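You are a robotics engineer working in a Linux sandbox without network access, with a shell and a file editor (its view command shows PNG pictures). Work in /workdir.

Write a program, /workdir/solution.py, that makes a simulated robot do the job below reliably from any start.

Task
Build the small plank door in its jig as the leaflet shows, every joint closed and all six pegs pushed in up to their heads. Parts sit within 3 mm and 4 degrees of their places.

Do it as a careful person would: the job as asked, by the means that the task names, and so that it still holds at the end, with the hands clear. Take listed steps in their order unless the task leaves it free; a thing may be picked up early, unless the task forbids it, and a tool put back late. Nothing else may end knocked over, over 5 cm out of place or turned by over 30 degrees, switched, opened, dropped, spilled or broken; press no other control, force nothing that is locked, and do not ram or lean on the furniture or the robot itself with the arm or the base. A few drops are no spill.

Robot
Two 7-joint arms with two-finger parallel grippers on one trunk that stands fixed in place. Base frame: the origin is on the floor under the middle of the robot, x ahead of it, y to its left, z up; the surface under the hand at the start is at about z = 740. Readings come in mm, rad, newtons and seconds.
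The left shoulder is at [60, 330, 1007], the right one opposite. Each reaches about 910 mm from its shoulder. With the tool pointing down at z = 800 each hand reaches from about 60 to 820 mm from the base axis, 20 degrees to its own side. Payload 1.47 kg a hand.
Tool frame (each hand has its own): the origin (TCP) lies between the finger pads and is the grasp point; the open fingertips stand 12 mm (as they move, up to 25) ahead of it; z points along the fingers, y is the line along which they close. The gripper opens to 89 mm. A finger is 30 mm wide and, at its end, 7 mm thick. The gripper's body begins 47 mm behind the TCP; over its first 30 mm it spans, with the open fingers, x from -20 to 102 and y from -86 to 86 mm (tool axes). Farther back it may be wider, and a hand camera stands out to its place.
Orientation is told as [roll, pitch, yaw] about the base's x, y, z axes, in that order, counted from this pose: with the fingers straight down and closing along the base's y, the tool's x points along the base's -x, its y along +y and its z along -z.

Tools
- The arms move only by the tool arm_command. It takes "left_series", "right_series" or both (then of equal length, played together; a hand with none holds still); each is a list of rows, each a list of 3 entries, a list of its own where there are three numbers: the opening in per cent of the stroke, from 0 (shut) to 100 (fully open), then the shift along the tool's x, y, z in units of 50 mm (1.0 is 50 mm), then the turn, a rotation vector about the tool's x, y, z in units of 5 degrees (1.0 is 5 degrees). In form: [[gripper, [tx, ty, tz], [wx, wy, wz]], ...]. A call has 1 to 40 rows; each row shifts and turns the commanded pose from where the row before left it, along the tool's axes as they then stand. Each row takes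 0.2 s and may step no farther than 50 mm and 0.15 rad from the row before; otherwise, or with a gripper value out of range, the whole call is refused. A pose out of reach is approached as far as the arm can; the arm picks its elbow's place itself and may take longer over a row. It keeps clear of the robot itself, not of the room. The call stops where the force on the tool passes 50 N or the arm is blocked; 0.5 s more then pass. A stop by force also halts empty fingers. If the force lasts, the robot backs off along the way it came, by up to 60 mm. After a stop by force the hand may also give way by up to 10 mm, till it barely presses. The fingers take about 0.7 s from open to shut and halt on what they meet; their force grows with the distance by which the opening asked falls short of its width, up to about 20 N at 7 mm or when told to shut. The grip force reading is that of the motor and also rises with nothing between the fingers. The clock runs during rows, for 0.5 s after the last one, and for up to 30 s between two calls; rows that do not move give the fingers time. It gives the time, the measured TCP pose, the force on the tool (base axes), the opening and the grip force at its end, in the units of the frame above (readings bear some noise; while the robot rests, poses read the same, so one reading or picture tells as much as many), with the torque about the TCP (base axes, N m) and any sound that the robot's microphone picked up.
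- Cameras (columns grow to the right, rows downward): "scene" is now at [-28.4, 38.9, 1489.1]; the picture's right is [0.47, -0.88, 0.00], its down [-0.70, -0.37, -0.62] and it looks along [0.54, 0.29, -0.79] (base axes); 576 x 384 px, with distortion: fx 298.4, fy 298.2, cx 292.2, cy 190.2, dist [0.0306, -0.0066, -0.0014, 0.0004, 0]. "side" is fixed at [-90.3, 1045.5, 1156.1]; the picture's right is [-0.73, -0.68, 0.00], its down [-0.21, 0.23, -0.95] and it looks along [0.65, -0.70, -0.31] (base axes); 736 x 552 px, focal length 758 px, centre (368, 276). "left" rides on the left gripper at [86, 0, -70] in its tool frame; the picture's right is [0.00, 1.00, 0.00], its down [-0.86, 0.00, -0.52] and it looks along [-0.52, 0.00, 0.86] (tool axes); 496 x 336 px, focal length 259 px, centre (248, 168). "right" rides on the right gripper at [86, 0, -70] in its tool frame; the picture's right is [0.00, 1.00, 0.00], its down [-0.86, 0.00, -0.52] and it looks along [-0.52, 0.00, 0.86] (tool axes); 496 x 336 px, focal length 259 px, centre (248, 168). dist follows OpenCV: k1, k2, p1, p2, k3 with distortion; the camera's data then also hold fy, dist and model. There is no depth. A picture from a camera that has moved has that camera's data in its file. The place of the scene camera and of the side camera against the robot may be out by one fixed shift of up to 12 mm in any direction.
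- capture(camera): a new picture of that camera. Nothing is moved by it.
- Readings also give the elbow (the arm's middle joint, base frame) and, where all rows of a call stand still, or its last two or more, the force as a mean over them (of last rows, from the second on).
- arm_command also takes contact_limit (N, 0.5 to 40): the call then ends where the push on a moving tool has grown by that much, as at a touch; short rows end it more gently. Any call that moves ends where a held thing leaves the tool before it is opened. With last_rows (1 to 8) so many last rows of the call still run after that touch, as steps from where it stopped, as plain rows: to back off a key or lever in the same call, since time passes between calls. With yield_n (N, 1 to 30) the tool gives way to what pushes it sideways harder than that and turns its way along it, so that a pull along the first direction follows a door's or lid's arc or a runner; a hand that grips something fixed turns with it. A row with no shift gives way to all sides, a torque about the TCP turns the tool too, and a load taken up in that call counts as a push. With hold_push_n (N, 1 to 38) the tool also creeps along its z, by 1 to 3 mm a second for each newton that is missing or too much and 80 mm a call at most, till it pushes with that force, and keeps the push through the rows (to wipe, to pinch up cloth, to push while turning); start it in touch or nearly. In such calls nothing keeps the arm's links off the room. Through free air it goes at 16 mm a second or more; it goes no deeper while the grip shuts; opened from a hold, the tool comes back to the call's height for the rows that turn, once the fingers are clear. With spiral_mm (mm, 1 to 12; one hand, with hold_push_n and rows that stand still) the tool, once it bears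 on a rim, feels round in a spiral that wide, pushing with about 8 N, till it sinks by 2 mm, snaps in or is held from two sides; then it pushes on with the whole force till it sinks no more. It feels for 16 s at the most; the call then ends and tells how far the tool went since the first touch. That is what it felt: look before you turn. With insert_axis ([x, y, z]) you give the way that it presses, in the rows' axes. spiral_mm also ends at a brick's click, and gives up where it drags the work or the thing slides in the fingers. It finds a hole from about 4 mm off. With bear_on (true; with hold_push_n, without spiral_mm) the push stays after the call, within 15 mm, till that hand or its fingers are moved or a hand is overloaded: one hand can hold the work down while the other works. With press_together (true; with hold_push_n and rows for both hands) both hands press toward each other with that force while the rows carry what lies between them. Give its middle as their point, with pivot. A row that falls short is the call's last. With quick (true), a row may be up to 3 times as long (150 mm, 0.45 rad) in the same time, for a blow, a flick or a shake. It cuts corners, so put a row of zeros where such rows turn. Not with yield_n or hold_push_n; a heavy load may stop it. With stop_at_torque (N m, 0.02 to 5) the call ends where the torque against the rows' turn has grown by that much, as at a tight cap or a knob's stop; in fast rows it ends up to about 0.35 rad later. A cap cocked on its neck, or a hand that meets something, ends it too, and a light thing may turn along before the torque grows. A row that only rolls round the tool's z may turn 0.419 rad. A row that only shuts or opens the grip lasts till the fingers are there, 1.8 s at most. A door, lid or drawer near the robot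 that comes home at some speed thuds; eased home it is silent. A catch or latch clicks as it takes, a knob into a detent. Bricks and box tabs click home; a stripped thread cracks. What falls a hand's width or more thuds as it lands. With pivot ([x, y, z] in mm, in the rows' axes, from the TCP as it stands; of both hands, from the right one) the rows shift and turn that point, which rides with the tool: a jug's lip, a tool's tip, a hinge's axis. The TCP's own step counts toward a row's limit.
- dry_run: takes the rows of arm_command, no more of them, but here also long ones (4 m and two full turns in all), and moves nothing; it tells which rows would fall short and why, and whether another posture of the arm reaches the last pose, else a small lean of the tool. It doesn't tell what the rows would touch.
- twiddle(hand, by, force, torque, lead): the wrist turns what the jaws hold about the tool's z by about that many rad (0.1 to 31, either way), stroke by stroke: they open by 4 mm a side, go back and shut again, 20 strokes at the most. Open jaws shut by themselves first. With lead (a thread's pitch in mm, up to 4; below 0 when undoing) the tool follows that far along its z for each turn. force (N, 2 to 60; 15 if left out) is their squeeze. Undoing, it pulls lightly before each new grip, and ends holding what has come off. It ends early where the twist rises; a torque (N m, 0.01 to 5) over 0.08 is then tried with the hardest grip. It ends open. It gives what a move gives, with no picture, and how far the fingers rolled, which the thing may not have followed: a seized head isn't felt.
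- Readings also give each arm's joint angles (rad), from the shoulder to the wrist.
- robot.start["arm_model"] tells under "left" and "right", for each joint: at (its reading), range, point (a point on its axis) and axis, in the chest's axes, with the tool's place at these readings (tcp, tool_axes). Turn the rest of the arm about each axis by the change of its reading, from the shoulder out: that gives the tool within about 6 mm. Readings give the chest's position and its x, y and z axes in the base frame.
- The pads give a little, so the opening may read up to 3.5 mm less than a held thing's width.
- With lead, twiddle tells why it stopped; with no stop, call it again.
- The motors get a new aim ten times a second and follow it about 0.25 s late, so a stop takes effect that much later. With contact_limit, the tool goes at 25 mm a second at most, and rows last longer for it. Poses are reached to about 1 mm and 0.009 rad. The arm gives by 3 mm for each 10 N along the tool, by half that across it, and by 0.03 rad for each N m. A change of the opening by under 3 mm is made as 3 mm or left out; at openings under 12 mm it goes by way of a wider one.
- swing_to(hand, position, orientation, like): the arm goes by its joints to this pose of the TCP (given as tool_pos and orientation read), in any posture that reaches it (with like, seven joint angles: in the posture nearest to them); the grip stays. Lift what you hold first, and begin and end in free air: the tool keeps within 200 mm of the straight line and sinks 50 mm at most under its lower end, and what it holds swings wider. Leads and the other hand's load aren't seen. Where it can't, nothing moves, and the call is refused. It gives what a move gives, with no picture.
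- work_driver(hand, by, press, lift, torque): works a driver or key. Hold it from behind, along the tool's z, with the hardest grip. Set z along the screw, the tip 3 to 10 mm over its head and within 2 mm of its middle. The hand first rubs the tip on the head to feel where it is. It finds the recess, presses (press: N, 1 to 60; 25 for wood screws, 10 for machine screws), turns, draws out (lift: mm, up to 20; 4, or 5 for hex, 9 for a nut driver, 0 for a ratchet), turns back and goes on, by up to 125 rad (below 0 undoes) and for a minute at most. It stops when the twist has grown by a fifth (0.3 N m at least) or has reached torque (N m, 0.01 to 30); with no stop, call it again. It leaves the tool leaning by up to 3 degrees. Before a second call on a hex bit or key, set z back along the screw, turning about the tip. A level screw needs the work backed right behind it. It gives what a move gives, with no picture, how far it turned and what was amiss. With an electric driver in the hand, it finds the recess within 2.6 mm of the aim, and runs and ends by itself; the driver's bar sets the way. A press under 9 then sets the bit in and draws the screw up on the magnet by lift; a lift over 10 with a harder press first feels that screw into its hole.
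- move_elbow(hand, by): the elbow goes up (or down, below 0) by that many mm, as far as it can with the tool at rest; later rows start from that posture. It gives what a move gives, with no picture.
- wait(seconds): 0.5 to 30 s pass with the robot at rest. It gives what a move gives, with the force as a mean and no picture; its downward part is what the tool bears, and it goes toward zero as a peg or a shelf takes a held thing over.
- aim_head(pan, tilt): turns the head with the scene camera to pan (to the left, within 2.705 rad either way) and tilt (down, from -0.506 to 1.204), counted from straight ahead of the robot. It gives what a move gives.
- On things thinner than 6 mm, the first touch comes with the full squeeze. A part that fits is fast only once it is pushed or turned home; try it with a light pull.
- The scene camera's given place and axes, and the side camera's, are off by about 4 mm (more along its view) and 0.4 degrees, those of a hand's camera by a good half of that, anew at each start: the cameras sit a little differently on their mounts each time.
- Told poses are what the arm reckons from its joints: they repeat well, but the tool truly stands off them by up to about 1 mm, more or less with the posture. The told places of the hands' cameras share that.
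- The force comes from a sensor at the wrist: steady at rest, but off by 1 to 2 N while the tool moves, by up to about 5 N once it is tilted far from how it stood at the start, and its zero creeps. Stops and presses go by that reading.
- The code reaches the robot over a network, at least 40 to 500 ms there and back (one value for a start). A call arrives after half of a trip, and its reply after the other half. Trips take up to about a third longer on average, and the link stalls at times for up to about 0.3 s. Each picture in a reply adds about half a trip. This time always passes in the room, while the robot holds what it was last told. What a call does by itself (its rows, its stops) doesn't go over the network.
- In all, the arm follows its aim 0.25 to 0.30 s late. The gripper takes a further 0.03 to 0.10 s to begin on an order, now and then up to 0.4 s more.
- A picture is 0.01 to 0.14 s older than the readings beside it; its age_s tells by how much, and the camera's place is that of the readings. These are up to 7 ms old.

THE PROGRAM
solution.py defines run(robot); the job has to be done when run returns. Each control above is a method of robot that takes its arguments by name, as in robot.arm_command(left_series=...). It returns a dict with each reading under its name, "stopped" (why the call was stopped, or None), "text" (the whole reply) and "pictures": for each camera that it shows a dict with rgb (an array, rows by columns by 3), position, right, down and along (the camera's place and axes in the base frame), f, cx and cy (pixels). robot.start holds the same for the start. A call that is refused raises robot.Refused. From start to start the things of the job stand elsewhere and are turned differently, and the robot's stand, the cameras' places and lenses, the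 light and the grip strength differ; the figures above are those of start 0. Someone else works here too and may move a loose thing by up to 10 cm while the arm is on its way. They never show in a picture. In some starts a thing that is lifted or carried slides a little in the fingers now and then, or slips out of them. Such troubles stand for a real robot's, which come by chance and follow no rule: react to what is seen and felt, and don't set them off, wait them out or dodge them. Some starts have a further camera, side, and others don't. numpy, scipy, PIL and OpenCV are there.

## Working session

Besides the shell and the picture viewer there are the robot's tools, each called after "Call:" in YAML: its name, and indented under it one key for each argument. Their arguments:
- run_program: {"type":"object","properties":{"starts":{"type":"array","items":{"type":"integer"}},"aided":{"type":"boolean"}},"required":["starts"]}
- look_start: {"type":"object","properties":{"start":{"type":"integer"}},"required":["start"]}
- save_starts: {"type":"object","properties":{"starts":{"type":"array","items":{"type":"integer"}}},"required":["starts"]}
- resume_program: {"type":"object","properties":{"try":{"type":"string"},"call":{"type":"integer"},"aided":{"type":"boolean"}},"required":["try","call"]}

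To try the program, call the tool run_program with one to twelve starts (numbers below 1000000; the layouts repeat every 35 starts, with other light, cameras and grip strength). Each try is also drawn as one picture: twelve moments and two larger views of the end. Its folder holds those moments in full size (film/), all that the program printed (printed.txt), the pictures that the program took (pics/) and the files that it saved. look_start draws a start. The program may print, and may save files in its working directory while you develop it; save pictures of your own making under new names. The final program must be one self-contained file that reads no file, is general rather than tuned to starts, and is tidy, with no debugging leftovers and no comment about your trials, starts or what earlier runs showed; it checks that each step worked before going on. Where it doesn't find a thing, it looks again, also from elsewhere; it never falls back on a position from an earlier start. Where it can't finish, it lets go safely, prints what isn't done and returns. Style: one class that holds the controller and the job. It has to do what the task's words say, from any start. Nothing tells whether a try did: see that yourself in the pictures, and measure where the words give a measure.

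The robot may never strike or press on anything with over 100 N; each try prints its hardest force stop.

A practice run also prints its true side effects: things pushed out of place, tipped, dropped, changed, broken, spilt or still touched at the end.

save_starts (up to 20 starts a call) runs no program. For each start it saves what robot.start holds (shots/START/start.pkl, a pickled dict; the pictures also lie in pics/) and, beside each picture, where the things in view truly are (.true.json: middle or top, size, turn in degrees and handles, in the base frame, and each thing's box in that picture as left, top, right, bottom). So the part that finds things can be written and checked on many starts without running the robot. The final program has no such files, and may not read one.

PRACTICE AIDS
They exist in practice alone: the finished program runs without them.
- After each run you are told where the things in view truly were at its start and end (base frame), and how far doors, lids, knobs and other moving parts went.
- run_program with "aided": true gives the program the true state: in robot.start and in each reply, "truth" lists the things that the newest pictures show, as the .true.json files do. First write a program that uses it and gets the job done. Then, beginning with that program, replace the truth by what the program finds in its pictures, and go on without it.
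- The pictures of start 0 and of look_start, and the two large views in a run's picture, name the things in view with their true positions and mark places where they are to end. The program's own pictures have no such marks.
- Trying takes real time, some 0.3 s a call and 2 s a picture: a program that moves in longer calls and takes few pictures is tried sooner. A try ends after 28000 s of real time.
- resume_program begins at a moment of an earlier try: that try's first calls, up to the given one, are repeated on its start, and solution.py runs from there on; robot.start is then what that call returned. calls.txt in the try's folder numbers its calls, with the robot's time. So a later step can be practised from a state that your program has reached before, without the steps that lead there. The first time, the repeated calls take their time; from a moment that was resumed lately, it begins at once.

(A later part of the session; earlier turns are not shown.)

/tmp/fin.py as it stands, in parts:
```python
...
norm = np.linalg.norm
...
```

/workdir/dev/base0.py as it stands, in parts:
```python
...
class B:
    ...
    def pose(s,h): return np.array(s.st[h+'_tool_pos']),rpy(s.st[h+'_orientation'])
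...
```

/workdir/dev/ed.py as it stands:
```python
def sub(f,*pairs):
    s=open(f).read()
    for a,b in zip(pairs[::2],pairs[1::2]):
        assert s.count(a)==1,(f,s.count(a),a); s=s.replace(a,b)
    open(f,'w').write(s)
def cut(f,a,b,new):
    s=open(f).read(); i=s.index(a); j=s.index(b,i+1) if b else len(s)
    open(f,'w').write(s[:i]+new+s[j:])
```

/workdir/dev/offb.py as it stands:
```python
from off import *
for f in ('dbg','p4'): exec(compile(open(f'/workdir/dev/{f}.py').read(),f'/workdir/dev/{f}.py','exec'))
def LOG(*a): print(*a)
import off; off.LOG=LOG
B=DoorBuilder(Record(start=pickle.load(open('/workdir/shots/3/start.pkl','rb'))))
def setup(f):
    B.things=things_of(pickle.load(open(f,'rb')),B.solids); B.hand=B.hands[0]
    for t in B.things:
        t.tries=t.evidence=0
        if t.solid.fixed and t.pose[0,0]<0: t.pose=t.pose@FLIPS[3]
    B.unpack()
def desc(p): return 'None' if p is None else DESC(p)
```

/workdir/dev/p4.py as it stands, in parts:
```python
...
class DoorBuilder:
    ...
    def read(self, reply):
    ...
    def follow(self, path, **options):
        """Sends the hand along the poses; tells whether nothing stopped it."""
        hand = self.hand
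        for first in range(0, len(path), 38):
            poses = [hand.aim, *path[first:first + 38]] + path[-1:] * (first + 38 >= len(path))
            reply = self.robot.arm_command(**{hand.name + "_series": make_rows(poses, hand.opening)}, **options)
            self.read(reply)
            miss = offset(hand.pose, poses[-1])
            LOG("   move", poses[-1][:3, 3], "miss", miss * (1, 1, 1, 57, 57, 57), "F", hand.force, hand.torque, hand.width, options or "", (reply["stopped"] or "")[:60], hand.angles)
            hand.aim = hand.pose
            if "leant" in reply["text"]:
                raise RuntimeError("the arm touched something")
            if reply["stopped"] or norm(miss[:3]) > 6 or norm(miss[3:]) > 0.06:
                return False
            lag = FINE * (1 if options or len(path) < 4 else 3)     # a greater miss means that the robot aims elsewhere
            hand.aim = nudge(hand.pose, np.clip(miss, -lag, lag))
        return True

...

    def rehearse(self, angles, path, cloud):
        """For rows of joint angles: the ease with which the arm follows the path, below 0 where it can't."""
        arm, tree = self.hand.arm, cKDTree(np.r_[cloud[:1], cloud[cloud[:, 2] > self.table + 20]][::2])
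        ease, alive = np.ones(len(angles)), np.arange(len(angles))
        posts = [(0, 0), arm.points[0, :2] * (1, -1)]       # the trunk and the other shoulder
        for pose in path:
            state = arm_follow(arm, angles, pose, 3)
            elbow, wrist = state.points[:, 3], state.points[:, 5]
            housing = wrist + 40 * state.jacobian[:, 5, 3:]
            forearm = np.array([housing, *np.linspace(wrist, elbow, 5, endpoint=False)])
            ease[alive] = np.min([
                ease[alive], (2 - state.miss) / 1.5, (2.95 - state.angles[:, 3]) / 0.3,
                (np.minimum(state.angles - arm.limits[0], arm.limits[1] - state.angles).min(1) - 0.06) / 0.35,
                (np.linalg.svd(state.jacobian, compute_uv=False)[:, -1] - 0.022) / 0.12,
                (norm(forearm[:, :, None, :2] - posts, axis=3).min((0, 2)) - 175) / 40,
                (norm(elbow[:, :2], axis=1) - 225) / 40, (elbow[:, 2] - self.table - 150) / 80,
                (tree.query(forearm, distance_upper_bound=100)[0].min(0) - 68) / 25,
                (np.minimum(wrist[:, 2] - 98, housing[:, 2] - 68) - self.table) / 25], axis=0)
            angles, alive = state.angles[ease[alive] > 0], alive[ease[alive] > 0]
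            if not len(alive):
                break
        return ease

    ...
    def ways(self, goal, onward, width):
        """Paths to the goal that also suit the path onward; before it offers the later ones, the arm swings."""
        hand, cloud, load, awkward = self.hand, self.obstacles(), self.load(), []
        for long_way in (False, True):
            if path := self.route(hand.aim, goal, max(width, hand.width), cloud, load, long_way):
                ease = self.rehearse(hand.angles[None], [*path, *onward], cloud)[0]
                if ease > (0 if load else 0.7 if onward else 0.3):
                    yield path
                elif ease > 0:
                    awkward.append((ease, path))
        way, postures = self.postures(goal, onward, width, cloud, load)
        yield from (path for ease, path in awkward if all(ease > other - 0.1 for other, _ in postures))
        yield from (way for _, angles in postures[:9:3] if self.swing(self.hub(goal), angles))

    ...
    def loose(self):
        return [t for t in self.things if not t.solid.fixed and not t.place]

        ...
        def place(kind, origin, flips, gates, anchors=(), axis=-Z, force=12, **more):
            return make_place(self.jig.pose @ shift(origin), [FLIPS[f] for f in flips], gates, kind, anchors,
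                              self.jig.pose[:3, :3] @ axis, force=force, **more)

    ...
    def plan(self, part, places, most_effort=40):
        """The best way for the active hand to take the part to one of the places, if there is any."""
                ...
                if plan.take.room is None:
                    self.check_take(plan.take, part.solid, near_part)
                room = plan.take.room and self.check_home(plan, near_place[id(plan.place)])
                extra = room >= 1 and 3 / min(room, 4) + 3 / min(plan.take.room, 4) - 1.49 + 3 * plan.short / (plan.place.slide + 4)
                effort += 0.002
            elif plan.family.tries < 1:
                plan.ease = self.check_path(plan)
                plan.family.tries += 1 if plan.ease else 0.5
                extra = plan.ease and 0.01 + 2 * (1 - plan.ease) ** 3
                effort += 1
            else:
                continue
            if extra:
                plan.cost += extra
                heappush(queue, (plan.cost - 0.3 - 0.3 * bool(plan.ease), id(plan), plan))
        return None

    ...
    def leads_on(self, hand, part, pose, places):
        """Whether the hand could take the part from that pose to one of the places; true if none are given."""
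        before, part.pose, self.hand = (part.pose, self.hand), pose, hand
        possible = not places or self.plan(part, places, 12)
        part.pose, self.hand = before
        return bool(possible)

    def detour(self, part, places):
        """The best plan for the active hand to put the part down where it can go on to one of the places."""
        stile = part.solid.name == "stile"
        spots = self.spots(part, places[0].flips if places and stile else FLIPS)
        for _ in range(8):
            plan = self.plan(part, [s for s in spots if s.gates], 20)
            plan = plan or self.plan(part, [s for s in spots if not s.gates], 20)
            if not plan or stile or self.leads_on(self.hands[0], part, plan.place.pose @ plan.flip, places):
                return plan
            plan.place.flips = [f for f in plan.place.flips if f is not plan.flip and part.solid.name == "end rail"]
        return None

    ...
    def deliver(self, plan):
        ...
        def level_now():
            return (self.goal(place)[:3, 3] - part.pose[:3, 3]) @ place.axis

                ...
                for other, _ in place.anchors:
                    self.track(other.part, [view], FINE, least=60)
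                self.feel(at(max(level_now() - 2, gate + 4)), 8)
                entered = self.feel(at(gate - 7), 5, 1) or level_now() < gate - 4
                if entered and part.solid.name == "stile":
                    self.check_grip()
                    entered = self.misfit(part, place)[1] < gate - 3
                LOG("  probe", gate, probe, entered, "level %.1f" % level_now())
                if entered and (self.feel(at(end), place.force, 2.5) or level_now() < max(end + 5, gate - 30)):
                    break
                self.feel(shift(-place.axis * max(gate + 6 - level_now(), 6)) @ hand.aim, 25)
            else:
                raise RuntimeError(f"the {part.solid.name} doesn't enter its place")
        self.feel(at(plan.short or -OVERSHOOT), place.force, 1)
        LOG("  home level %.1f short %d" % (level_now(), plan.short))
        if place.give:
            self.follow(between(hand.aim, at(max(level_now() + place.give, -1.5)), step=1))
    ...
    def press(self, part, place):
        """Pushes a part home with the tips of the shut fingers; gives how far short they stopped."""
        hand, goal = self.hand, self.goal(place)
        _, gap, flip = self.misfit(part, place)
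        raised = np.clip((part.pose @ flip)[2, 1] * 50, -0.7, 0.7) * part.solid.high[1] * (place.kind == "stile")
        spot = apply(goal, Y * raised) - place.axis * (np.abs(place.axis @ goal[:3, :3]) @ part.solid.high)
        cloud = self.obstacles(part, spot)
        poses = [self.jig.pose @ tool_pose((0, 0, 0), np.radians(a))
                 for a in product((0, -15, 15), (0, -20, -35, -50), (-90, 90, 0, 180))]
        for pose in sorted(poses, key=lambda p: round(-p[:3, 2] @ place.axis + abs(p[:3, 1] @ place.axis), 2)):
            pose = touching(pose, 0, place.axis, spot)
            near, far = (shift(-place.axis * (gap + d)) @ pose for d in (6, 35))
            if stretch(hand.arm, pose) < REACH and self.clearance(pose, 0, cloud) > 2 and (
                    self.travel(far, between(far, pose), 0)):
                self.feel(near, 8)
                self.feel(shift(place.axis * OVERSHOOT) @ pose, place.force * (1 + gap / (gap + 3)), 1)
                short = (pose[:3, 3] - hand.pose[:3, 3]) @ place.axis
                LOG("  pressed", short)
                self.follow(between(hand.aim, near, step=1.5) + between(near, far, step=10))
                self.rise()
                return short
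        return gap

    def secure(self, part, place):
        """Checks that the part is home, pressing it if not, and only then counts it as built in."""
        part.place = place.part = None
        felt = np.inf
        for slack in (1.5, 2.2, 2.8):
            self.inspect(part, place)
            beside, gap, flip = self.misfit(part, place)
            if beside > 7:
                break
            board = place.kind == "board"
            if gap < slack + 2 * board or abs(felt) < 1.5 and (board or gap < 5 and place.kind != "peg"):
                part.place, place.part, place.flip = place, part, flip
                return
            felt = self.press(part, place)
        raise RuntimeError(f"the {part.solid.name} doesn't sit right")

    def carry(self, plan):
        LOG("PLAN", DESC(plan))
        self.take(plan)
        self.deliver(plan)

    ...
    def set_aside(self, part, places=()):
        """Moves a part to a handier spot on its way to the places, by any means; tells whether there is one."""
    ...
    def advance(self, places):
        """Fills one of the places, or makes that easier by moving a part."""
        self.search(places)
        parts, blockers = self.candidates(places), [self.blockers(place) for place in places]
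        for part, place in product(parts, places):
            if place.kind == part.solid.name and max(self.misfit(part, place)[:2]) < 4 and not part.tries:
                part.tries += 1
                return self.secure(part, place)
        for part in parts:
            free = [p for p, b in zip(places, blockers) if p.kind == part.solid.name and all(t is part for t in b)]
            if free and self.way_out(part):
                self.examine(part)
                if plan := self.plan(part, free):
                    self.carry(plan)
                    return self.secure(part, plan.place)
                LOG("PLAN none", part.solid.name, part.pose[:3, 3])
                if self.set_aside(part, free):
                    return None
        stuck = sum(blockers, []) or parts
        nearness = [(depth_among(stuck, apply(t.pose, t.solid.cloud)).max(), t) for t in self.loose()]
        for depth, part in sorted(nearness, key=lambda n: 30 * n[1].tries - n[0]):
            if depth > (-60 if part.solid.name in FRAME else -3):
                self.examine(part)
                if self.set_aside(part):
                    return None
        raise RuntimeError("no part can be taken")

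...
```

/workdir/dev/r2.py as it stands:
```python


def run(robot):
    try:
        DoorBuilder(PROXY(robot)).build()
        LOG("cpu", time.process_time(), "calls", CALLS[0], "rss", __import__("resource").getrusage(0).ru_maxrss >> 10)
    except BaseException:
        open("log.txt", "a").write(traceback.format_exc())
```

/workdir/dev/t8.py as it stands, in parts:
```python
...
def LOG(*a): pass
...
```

```bash
cd /workdir/dev; cp p4.py p4_020.py; cat > /tmp/e.py <<'EOF'
import sys; sys.path.insert(0,'/workdir/dev')
from ed import *
sub('p4.py',
'''            self.read(reply)
            miss = offset''','''            self.read(reply)
            if not reply["stopped"] and norm((hand.pose - poses[-1])[:3, 3]) > 4:
                self.read(self.robot.wait(seconds=0.5))
            miss = offset''',
'''    def rehearse(self, angles, path, cloud):''','''    def rehearse(self, angles, path, cloud, margin=0.06):''',
'''.min(1) - 0.06) / 0.35''','''.min(1) - margin) / 0.35''',
'''[*path, *onward], cloud)[0]''','''[*path, *onward], cloud, -0.3 if load else 0.06)[0]''',
'''0.01 + 2 * (1 - plan.ease) ** 3''','''0.01 + 2 * (1 + part.tries) * (1 - plan.ease) ** 3''',
'''level_now() < max(end + 5, gate - 30))''','''level_now() < max(end + 5, gate - 30, 9))''',
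'''        raised = np.clip((part.pose @ flip)[2, 1] * 50, -0.7, 0.7) * part.solid.high[1] * (place.kind == "stile")
''','''        slope = (part.pose @ flip)[2, 1]
        raised = np.copysign(min(50 + 5000 * abs(slope), 120), slope) * (place.kind == "stile")
''',
'''        part.place = place.part = None
        felt = np.inf
        for slack in (1.5, 2.2, 2.8):
''','''        board, peg, felt = place.kind == "board", place.kind == "peg", np.inf
        slacks = (3.5, 4.2, 4.8) if board or part.place and not peg else (1.5, 2.2, 2.8)
        part.place = place.part = None
        for slack in slacks:
''',
'''            board = place.kind == "board"
            if gap < slack + 2 * board or abs(felt) < 1.5 and (board or gap < 5 and place.kind != "peg"):
''','''            if gap < slack or abs(felt) < 1.5 and (board or gap < 5 and not peg):
''',
'''                if plan := self.plan(part, free):
                    self.carry(plan)
                    return self.secure(part, plan.place)
                LOG("PLAN none", part.solid.name, part.pose[:3, 3])
                if self.set_aside(part, free):
                    return None
''','''                plan = self.plan(part, free)
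                if not plan: LOG("PLAN none", part.solid.name, part.pose[:3, 3])
                if (not plan or not part.tries and self.bars_way(plan, places)) and self.set_aside(part, free):
                    return None
                if plan:
                    self.carry(plan)
                    return self.secure(part, plan.place)
''',
'''    def detour(self, part, places):''','''    def bars_way(self, plan, places):
        """Whether the part, once in its place, would keep a rail behind the jig from going to one of the others."""
        part, jig = plan.part, self.jig.pose
        rails = [t for t in self.loose() if t is not part and "rail" in t.solid.name and t.pose[0, 3] > jig[0, 3]]
        before, part.pose = part.pose, plan.place.pose
        open_ways = all(self.leads_on(self.hand, t, t.pose, [p for p in places if p is not plan.place and p.kind == t.solid.name])
                        for t in rails)
        part.pose = before
        if not open_ways: LOG("BARS", part.solid.name)
        return not open_ways

    def detour(self, part, places):''')
EOF
python3 /tmp/e.py; (timeout 570 python3 t8.py 39r 59r 35r 37r 41r 48r 51r 58r 60r 63r 69r 47r 22r 29r 30r 31r 32r 2>&1 | cut -c1-130 | grep -E "==|FAIL|ASIDE|DRAG|Error|BARS" > /tmp/a.txt &); timeout 570 python3 t8.py 33r 56r 73r 77r 89r 36r 40r 43r 10r 46r 15r 17r 18r 9r 14r 20r 26r 27r 2>&1 | cut -c1-130 | grep -E "==|FAIL|ASIDE|DRAG|Error|BARS"; cat /tmp/a.txt
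```

```text
== 33r [572. 289.] s1.00/0(0s) BARS end rail
  ASIDE left end rail at [661. 206. 752.] -> [432. 729. 751.] cost 0.4 ease 1.00 w 40/47 pick [ 0. -1. 95.] home [ 0. -0. -150.] s
  DRAG left middle rail [array([631., 457.]), array([631., 457.]), array([682., 329.])] [23.  1. 24.] [ 0. -0. -6.] (2s) 
== 56r [622. 240.] s1.00/0(0s) PLAN none end rail [753.43 582.51 751.02]
  DRAG left end rail [array([760., 584.]), array([760., 584.]), array([584., 688.])] [   4.  -18. -167.] [  16.   -5. -107.] (3s) 
== 73r [721. 240.] s1.00/0(0s) 
== 77r [622. 240.] 
  ASIDE right end rail at [610. 369. 793.] -> [532. 130. 759.] cost 7.2 ease 0.69 w 22/29 pick [ 15. -48. -56.] home [ 10. 0. -90.
== 89r [672. 239.] s1.00/0(0s) 
== 36r [622. 289.] s0.70/0(1s) 
== 40r [572. 340.] s1.00/0(0s) 
== 43r [521. 239.] s0.56/0(0s) 
== 10r [622. 240.] s1.00/0(0s) 
== 46r [622. 241.] s1.00/0(0s) 
== 15r [623. 240.] s1.00/0(0s) 
== 17r [622. 241.] s1.00/0(0s) 
== 18r [572. 290.] 
  ASIDE left end rail at [541. 567. 797.] -> [432. 830. 751.] cost 0.5 ease 0.70 w 40/54 pick [ 0. -0. 100.] home [-0. 0. 30.] sho
== 9r [622. 290.] s1.00/0(0s) 
== 14r [671. 241.] s0.70/0(0s) PLAN none middle rail [788.57 647.11 751.78]
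  DRAG left middle rail [array([788., 647.]), array([705., 733.]), array([531., 780.])] [  24.  -25. -136.] [ 25.  24. -46.] (5s) 
== 20r [672. 240.] s0.70/0(0s) 
== 26r [522. 241.] s1.00/0(0s) 
== 27r [622. 291.] s1.00/0(0s) 
```

```bash
cd /workdir; cat /tmp/a.txt | tail -80; ls runs | tail -15
```

```text
019_start73
019_start77
019_start89
020_start35
020_start37
020_start39
020_start41
020_start47
020_start48
020_start51
020_start58
020_start59
020_start60
020_start63
020_start69
```

```bash
cd /workdir/dev; wc -l p*.py r2.py; sed -n 1,420p p4.py
```

```text
   163 p1.py
   142 p2.py
   212 p2b.py
   209 p2b_019.py
   143 p3.py
   143 p3_017.py
    83 p3b.py
  1020 p4.py
   847 p4_015.py
   938 p4_017.py
   966 p4_018.py
  1005 p4_019.py
  1005 p4_020.py
   646 p4_old.py
     8 r2.py
  7530 total
# ---------------------------------------------------------------- the job

TABLE = 740.0
WALL = 370.0                        # how far the hand may go past the jig
CORNER = (-235, -410, -20)          # the near right corner of the work area, from the jig
REACH = 640.0                       # from shoulder to wrist
FAR = 760.0                         # beyond this no hand can pinch along x without leaning
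OVERSHOOT = 22.0                    # pushes aim this far past their goal, as the door leans back in the jig
PATIENCE = 12                       # attempts without progress before giving up
FRAME = ["stile", "stile", "middle rail", "end rail", "end rail"]
FINE = np.array((0.7, 0.7, 0.7, 0.008, 0.008, 0.008))       # the doubt about a pose that was seen well
IN_HOLE = np.array((4, 1.5, 1, 0.4, 0.004, 0.004))          # and about a peg in a hole
PROBES = np.array([(0, 0), (2, 0), (-2, 0), (0, 2.5), (0, -2.5), (2.5, 3), (-2.5, -3), (-2.5, 3), (2.5, -3),
                   (4.5, 0), (-4.5, 0), (0, 6), (0, -6)])


def pick_pose(part):
    """The part's pose once the fingers have squared it: a peg turns freely, a far board tips forward in its slot."""
    if part.solid.name == "board" and part.pose[0, 3] > FAR and abs(part.pose[0, 0]) > 0.99:
        foot = shift(part.pose[:3, 3] - 25 * Z)
        return foot @ turn(-0.07 * Y) @ inverse(foot) @ part.pose
    return upright(part.pose) if part.solid.name == "peg" else part.pose


def top_face(pose):
    """The normal of the face that is turned up."""
    axis = pose[:3, np.abs(pose[2, :3]).argmax()]
    return axis * np.sign(axis[2])


def resting(solid, base, spin):
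    """The pose of the solid, turned so, lying on the base."""
    return base @ shift(-Z * apply(spin, solid.cloud)[:, 2].min()) @ spin


def make_place(pose, flips, gates=(), kind=None, anchors=(), axis=-Z, slide=0, give=0, force=4, price=0, probes=PROBES):
    """Where a part can go: it enters along the axis and has to find an opening at each gate's distance.

    The part may slide the last of its way by itself, and the place may give way under the push.
    """
    return Record(pose=pose, flips=flips, gates=gates, depth=max(gates, default=0), kind=kind, anchors=anchors,
                  axis=axis, slide=slide, give=give, force=force, price=price, probes=probes, part=None, flip=None)


class DoorBuilder:
    """Moves the arms, keeps track of the things on the bench and puts the door together.

    A step that doesn't work raises RuntimeError; the hand is then emptied and the step begun anew.
    """

    def __init__(self, robot):
        self.robot, self.solids, self.random = robot, make_solids(), np.random.default_rng(0)
        self.hands = [Record(name=name, arm=make_arm(robot.start, name), mount=MOUNT, opening=OPEN)
                      for name in ("left", "right")]
        self.hand, self.held, self.grip, self.errand = self.hands[1], None, None, None
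        self.things, self.lost, self.steps, self.table, self.jig = [], [], [], TABLE, None
        self.read(robot.start)
        for hand in self.hands:
            hand.aim = hand.pose

    # ------------------------------------------------------------ moving

    def read(self, reply):
        for hand in self.hands:
            hand.pose = shift(reply[hand.name + "_tool_pos"])
            hand.pose[:3, :3] = Rotation.from_euler("xyz", reply[hand.name + "_orientation"]).as_matrix()
            hand.pose = hand.pose @ DOWN
            hand.angles, hand.width = np.array(reply[hand.name + "_joint angles"]), reply[hand.name + "_grip_width"]
            FORCE(hand, reply)
        if self.held:
            self.held.pose = self.hand.pose @ self.grip
            if self.hand.width < 3:
                part, self.held, self.hand.aim = self.held, None, self.hand.pose
                self.forget(part)
                raise RuntimeError(f"the {part.solid.name} slipped out")

    def follow(self, path, **options):
        """Sends the hand along the poses; tells whether nothing stopped it."""
        hand = self.hand
        for first in range(0, len(path), 38):
            poses = [hand.aim, *path[first:first + 38]] + path[-1:] * (first + 38 >= len(path))
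            reply = self.robot.arm_command(**{hand.name + "_series": make_rows(poses, hand.opening)}, **options)
            self.read(reply)
            if not reply["stopped"] and norm((hand.pose - poses[-1])[:3, 3]) > 4:
                self.read(self.robot.wait(seconds=0.5))
            miss = offset(hand.pose, poses[-1])
            LOG("   move", poses[-1][:3, 3], "miss", miss * (1, 1, 1, 57, 57, 57), "F", hand.force, hand.torque, hand.width, options or "", (reply["stopped"] or "")[:60], hand.angles)
            hand.aim = hand.pose
            if "leant" in reply["text"]:
                raise RuntimeError("the arm touched something")
            if reply["stopped"] or norm(miss[:3]) > 6 or norm(miss[3:]) > 0.06:
                return False
            lag = FINE * (1 if options or len(path) < 4 else 3)     # a greater miss means that the robot aims elsewhere
            hand.aim = nudge(hand.pose, np.clip(miss, -lag, lag))
        return True

    def in_reach(self, path):
        """Asks the robot whether the arm can follow the poses from where it stands."""
        poses = [self.hand.aim, *path[::-(len(path) // 40 + 1)][::-1]]
        reply = self.robot.dry_run(**{self.hand.name + "_series": make_rows(poses, self.hand.opening)})
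        if "short" in reply["text"]: LOG("  DRY", len(poses), reply["text"][20:], path[-1][:3, 3], self.hand.angles)
        return "short" not in reply["text"]

    def feel(self, goal, force, step=4.5):
        """Goes slowly toward the goal till it meets that force; tells whether it got there."""
        return self.follow(between(self.hand.aim, goal, step=step), contact_limit=force)

    def open_to(self, width):
        self.hand.opening = width
        self.follow([self.hand.aim] * 2)

    def load(self):
        return self.held and (self.held.solid, self.grip)

    def obstacles(self, ignored=None, spot=None, radius=260):
        """Points on everything but the held and the ignored thing; given a spot, those over and around it."""
        cloud = np.vstack([np.zeros((1, 3))] + [apply(t.pose, t.solid.cloud) for t in self.things
                                                if t is not ignored and t is not self.held])
        if spot is not None:
            height = cloud[:, 2] - spot[2]
            cloud = cloud[(norm((cloud - spot)[:, :2], axis=1) < radius + height) & (height > -130)]
        return cloud

    def clearance(self, pose, width, cloud, load=None, most=30):
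        """Room between the hand, with its load of solid and grip, and the table, the wall or the points."""
        floor, wall = (self.table, self.jig.pose[0, 3] + WALL) if self.jig else (self.table + 265, np.inf)
        room = min(-hand_extent(pose, width, -Z) - floor, wall - hand_extent(pose, width, X),
                   hand_room(pose, width, cloud, most))
        if load:
            solid, grip = load
            room = min(room, -depth_in(solid, apply(inverse(pose @ grip), cloud)).max(),
                       apply(pose @ grip, solid.cloud)[:, 2].min() - floor)
        return room

    def lifted(self, pose, rise):
        """The pose raised, and drawn toward the shoulder as far as the arm's reach demands."""
        pose = shift(Z * rise) @ pose
        inward = unit((self.hand.arm.points[0] - pose[:3, 3]) * (X + Y))
        for _ in range(int(rise) // 20):
            pose = shift(inward * 10 * (stretch(self.hand.arm, pose) > REACH - 25)) @ pose
        return pose

    def route(self, start, goal, width, cloud, load=None, long_way=False):
        """The lowest path from start to goal that passes over everything."""
        for rise in (0, 40, 80, 130, 190, 260):
            corners = [self.lifted(pose, max(start[2, 3], goal[2, 3]) + rise - pose[2, 3]) for pose in (start, goal)]
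            across = between(*corners, long_way)
            if all(self.clearance(pose, width, cloud, load) > 22 for pose in across):
                up, down = between(start, corners[0]), between(corners[1], goal)
                if all(self.clearance(pose, width, cloud, load) > 5 for pose in up[1:] + down):
                    return up + up[-1:] + across + across[-1:] + down
        return None

    def rehearse(self, angles, path, cloud, margin=0.06):
        """For rows of joint angles: the ease with which the arm follows the path, below 0 where it can't."""
        arm, tree = self.hand.arm, cKDTree(np.r_[cloud[:1], cloud[cloud[:, 2] > self.table + 20]][::2])
        ease, alive = np.ones(len(angles)), np.arange(len(angles))
        posts = [(0, 0), arm.points[0, :2] * (1, -1)]       # the trunk and the other shoulder
        for pose in path:
            state = arm_follow(arm, angles, pose, 3)
            elbow, wrist = state.points[:, 3], state.points[:, 5]
            housing = wrist + 40 * state.jacobian[:, 5, 3:]
            forearm = np.array([housing, *np.linspace(wrist, elbow, 5, endpoint=False)])
            ease[alive] = np.min([
                ease[alive], (2 - state.miss) / 1.5, (2.95 - state.angles[:, 3]) / 0.3,
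                (np.minimum(state.angles - arm.limits[0], arm.limits[1] - state.angles).min(1) - margin) / 0.35,
                (np.linalg.svd(state.jacobian, compute_uv=False)[:, -1] - 0.022) / 0.12,
                (norm(forearm[:, :, None, :2] - posts, axis=3).min((0, 2)) - 175) / 40,
                (norm(elbow[:, :2], axis=1) - 225) / 40, (elbow[:, 2] - self.table - 150) / 80,
                (tree.query(forearm, distance_upper_bound=100)[0].min(0) - 68) / 25,
                (np.minimum(wrist[:, 2] - 98, housing[:, 2] - 68) - self.table) / 25], axis=0)
            angles, alive = state.angles[ease[alive] > 0], alive[ease[alive] > 0]
            if not len(alive):
                break
        return ease

    def hub(self, pose):
        """A pose high in free air on the way to this one, where the arm can change its posture."""
        shoulder = self.hand.arm.points[0] * (X + Y)
        outward = unit(pose[:3, 3] * (X + Y) - shoulder + 60 * X)
        height = self.table + 390 + (0.6 * self.held.solid.high.max() if self.held else 0)
        return placed(pose, shoulder + 400 * outward + 200 * pose[:3, 2] * (X + Y) + Z * height)

    def postures(self, goal, onward, width, cloud, load=None):
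        """The way from the goal's hub, and the ease and joint angles there for following it and going on."""
        hub, arm = self.hub(goal), self.hand.arm
        way = self.route(hub, goal, width, cloud, load)
        if way is None:
            return None, []
        ahead = -heading(hub[:3, 3] - arm.points[0])
        seeds = [(ahead + 0.9 * swivel, 0.2 + 0.4 * abs(swivel), -swivel, 1.8, twist, 1.0, roll)
                 for swivel in np.linspace(-1.6, 1.6, 9) for twist in (-1.6, 0, 1.6) for roll in (-1.6, 1.6)]
        angles = wrap(arm_follow(arm, np.array(seeds), hub, 20).angles)
        ease = self.rehearse(angles, [hub, *way, *onward], cloud)
        order = np.argsort(0.03 * norm(angles - self.hand.angles, axis=1) - ease)
        return way, [(ease[i], angles[i]) for i in order if ease[i] > 0]

    def ways(self, goal, onward, width):
        """Paths to the goal that also suit the path onward; before it offers the later ones, the arm swings."""
        hand, cloud, load, awkward = self.hand, self.obstacles(), self.load(), []
        for long_way in (False, True):
            if path := self.route(hand.aim, goal, max(width, hand.width), cloud, load, long_way):
                ease = self.rehearse(hand.angles[None], [*path, *onward], cloud, -0.3 if load else 0.06)[0]
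                if ease > (0 if load else 0.7 if onward else 0.3):
                    yield path
                elif ease > 0:
                    awkward.append((ease, path))
        way, postures = self.postures(goal, onward, width, cloud, load)
        yield from (path for ease, path in awkward if all(ease > other - 0.1 for other, _ in postures))
        yield from (way for _, angles in postures[:9:3] if self.swing(self.hub(goal), angles))

    def travel(self, goal, onward=(), width=None):
        """Goes to the goal, with empty fingers at that opening; tells whether there is a way."""
        hand = self.hand
        width = hand.width if self.held or width is None else width
        for way in self.ways(goal, onward, width):
            if self.in_reach([*way, *onward]):
                hand.opening = hand.opening if self.held else width
                if not self.follow(way):
                    raise RuntimeError("the arm didn't get to its goal")
                return True
        return False

    def swing(self, pose, angles, splits=2):
        """Changes the arm's posture high above the bench, in smaller steps if need be."""
        hand, cloud = self.hand, self.obstacles()
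        unwound = np.clip(hand.angles[6], -2, 2) - hand.angles[6]
        hub = self.hub(hand.aim) @ turn(hand.arm.axes[6] @ hand.arm.tool[:3, :3] * unwound)
        for _ in range(3):
            if norm((hub - hand.aim)[:3, 3]) > 40:
                way = between(hand.aim, hub)
                if any(self.clearance(p, hand.width, cloud, self.load()) < 22 for p in way):
                    way = self.route(hand.aim, hub, hand.width, cloud, self.load())
                self.follow(way or between(hand.aim, shift(0, 0, 50) @ hand.aim))
        if hand.pose[2, 3] < hub[2, 3] - 70:
            raise RuntimeError("the arm didn't get up into free air")
        try:
            orientation = Rotation.from_matrix((pose @ DOWN)[:3, :3]).as_euler("xyz")
            self.read(self.robot.swing_to(hand=hand.name, position=list(pose[:3, 3]),
                                          orientation=list(orientation), like=list(angles)))
        except self.robot.Refused:
            LOG("   REFUSED", hand.angles, angles, str(__import__("sys").exc_info()[1]).replace("[", "(").replace("]", ")").join("''"))
            middle = (hand.angles + angles)[None] / 2
            stop = self.hub(placed(arm_frames(hand.arm, middle)[0][0], (hub[:3, 3] + pose[:3, 3]) / 2))
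            middle = arm_follow(hand.arm, middle, stop, 10).angles[0]
            return splits > 0 and self.swing(stop, middle, splits - 1) and self.swing(pose, angles, splits - 1)
        LOG("   swing", angles, hand.angles)
        hand.aim = pose if norm(offset(hand.pose, pose)) < 3 else hand.pose
        return np.abs(hand.angles - angles).max() < 0.5 and norm(offset(hand.pose, pose) * (1, 1, 1, 300, 300, 300)) < 9

    def rise(self):
        """Lifts the hand till it is clear of everything, even if it opens."""
        hand, cloud = self.hand, self.obstacles()
        width = hand.width if self.held else OPEN
        for height in range(0, 300, 15):
            goal = shift(Z * height) @ hand.aim
            if min(self.clearance(goal, w, cloud, self.load()) for w in np.linspace(hand.width, width, 3)) > 12:
                break
        if height:
            self.feel(goal, 15)

    def park(self):
        """Takes the hand up and out to its own side."""
        side = np.sign(self.hand.arm.points[0, 1])
        if not self.travel(tool_pose([280, 520 * side, self.table + 370], Z * 0.9 * side)):
            raise RuntimeError("the arm found no way to its rest")

    def switch_to(self, hand):
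        if hand is not self.hand:
            self.park()
            self.hand = hand

    # ------------------------------------------------------------ looking

    def snap(self):
        hand = self.hand
        picture = self.robot.capture(camera=hand.name)["pictures"][hand.name]
        KEEP(self, picture)
        return make_view(picture, hand.pose, hand.mount, hand.width)

    def look(self, target, slant, height, yaw=None):
        """Views the target from the given height, slanting from straight down as near as the arm allows."""
        hand, cloud = self.hand, self.obstacles()
        sight = unit(hand.mount[:3, :3] @ (0, -0.18, 1))
        outward = unit((target - hand.arm.points[0]) * (X + Y))
        yaw = tool_angles(hand.aim)[2] if yaw is None else yaw
        choices = product(np.arange(-0.8, 1.7, 0.1), np.linspace(-3, 3, 13), (1, 1.4))
        attempts = 12
        for extra, spin, scale in sorted(choices, key=lambda c: abs(c[0]) + 0.12 * abs(c[1]) + c[2]):
            direction = unit(np.array([*slant, -1]) + extra * outward)
            pose = tool_pose((0, 0, 0), Z * (yaw + spin))
            pose = turn(lean(pose[:3, :3] @ sight, direction)) @ pose
            pose = shift(target + scale * height * direction / direction[2] - (pose @ hand.mount)[:3, 3]) @ pose
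            if attempts and 230 < stretch(hand.arm, pose) < REACH - 30 and pose[2, 2] < -0.5 and pose[0, 3] > 190 and (
                    self.clearance(pose, OPEN, cloud) > 25):
                attempts -= 1
                if self.travel(pose, width=OPEN):
                    return [self.snap()]
        return []

    def sweep(self, rows, columns):
        """Views of a grid of spots on the bench, each from another side than its neighbours."""
        views = []
        for i, x in enumerate(rows):
            for j, y in enumerate(columns[::(-1) ** i]):
                slant = (0.1 * i + 0.22 * (-1) ** j, 0.25 * (-1) ** i)
                views += self.look(np.array([x, y, self.table]), slant, 410, (-0.9, -1.8, -3.1, -3.6)[i % 4])
        return views

    def circle(self, spot, height):
        """Views of a spot on the bench and of what lies around it, from all sides."""
        ring = [turn(Z * angle)[:2, 0] for angle in (np.arange(7) + self.random.random()) * 0.9]
        return [view for r in ring for view in self.look(np.r_[spot[:2] + 40 * r, self.table], -0.3 * r, height)]

    def discover(self, names, views, hints=()):
        """Adds things of these kinds as far as the views show them; gives the kinds still missing."""
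        lines, missing = space_lines(views, self.table - 8, self.table + 180), []
        for name in names:
            solid = self.solids[name]
            if name == "peg":
                fit = find_peg(solid, views, self.things, self.table)
            elif name == "leaflet" and self.things:
                behind = (lines - self.things[0].pose[:3, 3] > (60, -300, -99)).all((1, 2))
                fit = find(solid, lines[behind], views, self.things, self.table)
            else:
                fit = find(solid, lines, views, self.things, self.table)
            score, pose = max(fit, best_fit(solid, hints, views, self.things, 3 * FINE), key=lambda f: f[0])
            LOG("  find", name, "%.2f %.2f" % (fit[0], score), None if pose is None else pose[:3, 3])
            if score > (0.25 if solid.fixed else 0.5):
                self.add(name, pose @ FLIPS[3] if solid.fixed and pose[0, 0] < 0 else pose)
            else:
                missing.append(name)
        return missing

    def add(self, name, pose):
        self.things.append(Record(solid=self.solids[name], pose=pose, place=None, tries=0, evidence=0))

    def all_of(self, name):
        return [t for t in self.things if t.solid.name == name]

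    def loose(self):
        return [t for t in self.things if not t.solid.fixed and not t.place]

    def survey(self):
        """Finds the fixtures and the parts, and fits the camera's seat to them."""
        hand, views, fixtures = self.hand, [], ["jig", "stand", "peg block", "peg block"]
        for x, y in ((0, 0), (-70, -90)):
            views += self.sweep(x + np.arange(370, 900, 160), y + np.arange(-60, 800, 210))
            for names in (fixtures, [*fixtures, "full rack", "leaflet", *FRAME]):
                self.things = []
                missing = self.discover(names, views)
                hand.mount = calibrate(hand.mount, views, [t for t in self.things if t.solid.wooden])
            LOG("missing", missing, "mount", offset(MOUNT, hand.mount) * (1, 1, 1, 1e3, 1e3, 1e3))
            if set(missing) <= set(FRAME):
                break
        if set(missing) & {"jig", "peg block", "full rack"}:
            raise RuntimeError("not found: " + ", ".join(missing))
        SAVE(self, "things.pkl")
        self.unpack()
        self.lost = [Record(name=name, pose=self.jig.pose, searches=1) for name in missing]

    def unpack(self):
        """Takes the jig as the base of the door, and notes the boards in their rack and the pegs in their blocks."""
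        self.jig = self.all_of("jig")[0]
        self.jig.pose = shift(self.jig.pose[:3, 3]) @ turn(Z * heading(self.jig.pose[:, 0]))
        self.table, self.steps = self.jig.pose[2, 3], self.leaflet()
        for rack in self.all_of("full rack"):
            rack.solid = self.solids["rack"]
            for slot in BOARD_SLOTS:
                self.add("board", rack.pose @ shift(slot))
        for holder, slot in product(self.all_of("peg block"), PEG_SLOTS):
            self.add("peg", holder.pose @ shift(slot))

    def track(self, thing, views, spread, doubts=FLIPS[:1], least=20, scatter=1):
        """Brings the thing's pose up to date; tells whether it is there, if the views show enough of that place."""
        others = [t for t in self.things if t is not thing]
        seen = sum(len(visible_edges(view, thing, others)) for view in views)
        if seen < least:
            LOG("  track", thing.solid.name, "unseen", seen)
            return True
        full = seen / (seen + 10)
        fits = [best_fit(thing.solid, [thing.pose @ d], views, others, spread, (6, 4, 2.5, 1.5)) for d in doubts]
        if max(f[0] for f in fits) < 0.6 * full:
            starts = [nudge(thing.pose, step) for step in self.random.normal(size=(24, 6)) * spread * scatter]
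            score, pose = best_fit(thing.solid, starts, views, others, spread * scatter, (12, 8, 4, 2.5, 1.5), thing.pose)
            fits.append((score - 0.07, pose))
        score, pose = max(fits, key=lambda f: f[0])
        enough = full * (0.5 if len(views) > 1 else 0.35 if thing is self.held else 0.45)
        LOG("  track" if score > enough else "  FAILTRACK", thing.solid.name, seen, np.array([f[0] for f in fits]), pose[:3, 3], offset(thing.pose, pose) * (1, 1, 1, 57, 57, 57))
        if score > enough:
            thing.pose = pose
        return score > enough

    def confirm(self, part):
        """Makes sure that the part under the hand is still there."""
        if not self.track(part, [self.snap()], FINE * (0.5 if part.solid.name == "peg" else 1)):
            raise RuntimeError(f"the {part.solid.name} isn't where it was")

    def forget(self, thing):
        self.things = [t for t in self.things if t is not thing]
        self.lost.append(Record(name=thing.solid.name, pose=thing.pose, searches=0))

    def check_groove(self, part, views):
        """Turns an end rail's pose round if the evidence so far has its groove on the other side."""
        if part.solid.name == "end rail":
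            part.evidence = 0.7 * part.evidence + groove_contrast(part, views, self.things)
        if part.evidence < 0:
            LOG("  groove flipped")
            part.pose, part.evidence = part.pose @ FLIPS[1], -part.evidence
            self.track(part, views, 3 * FINE)

    def examine(self, part):
        """Looks closely at a loose part from both of its sides, and at its neighbours."""
        size, spot, length = part.solid.high.max(), part.pose[:3, 3], part.pose[:3, np.argmax(part.solid.high)]
        side = unit(np.cross(Z, length) + 0.05 * part.pose[:3, 1])[:2] * (0.85 if "rail" in part.solid.name else 0.5)
        ahead = 0.45 * length[:2] * (part.solid.name == "peg")
        views = [view for s in SIDES for view in self.look(spot, ahead + s * side, 130 + 0.7 * size)]
        for thing in self.loose():
            if norm(apply(thing.pose, thing.solid.cloud) - spot, axis=1).min() < 20 + 1.2 * size:
                stored = depth_among(self.all_of("peg block"), thing.pose[:3, 3]) > 0
```

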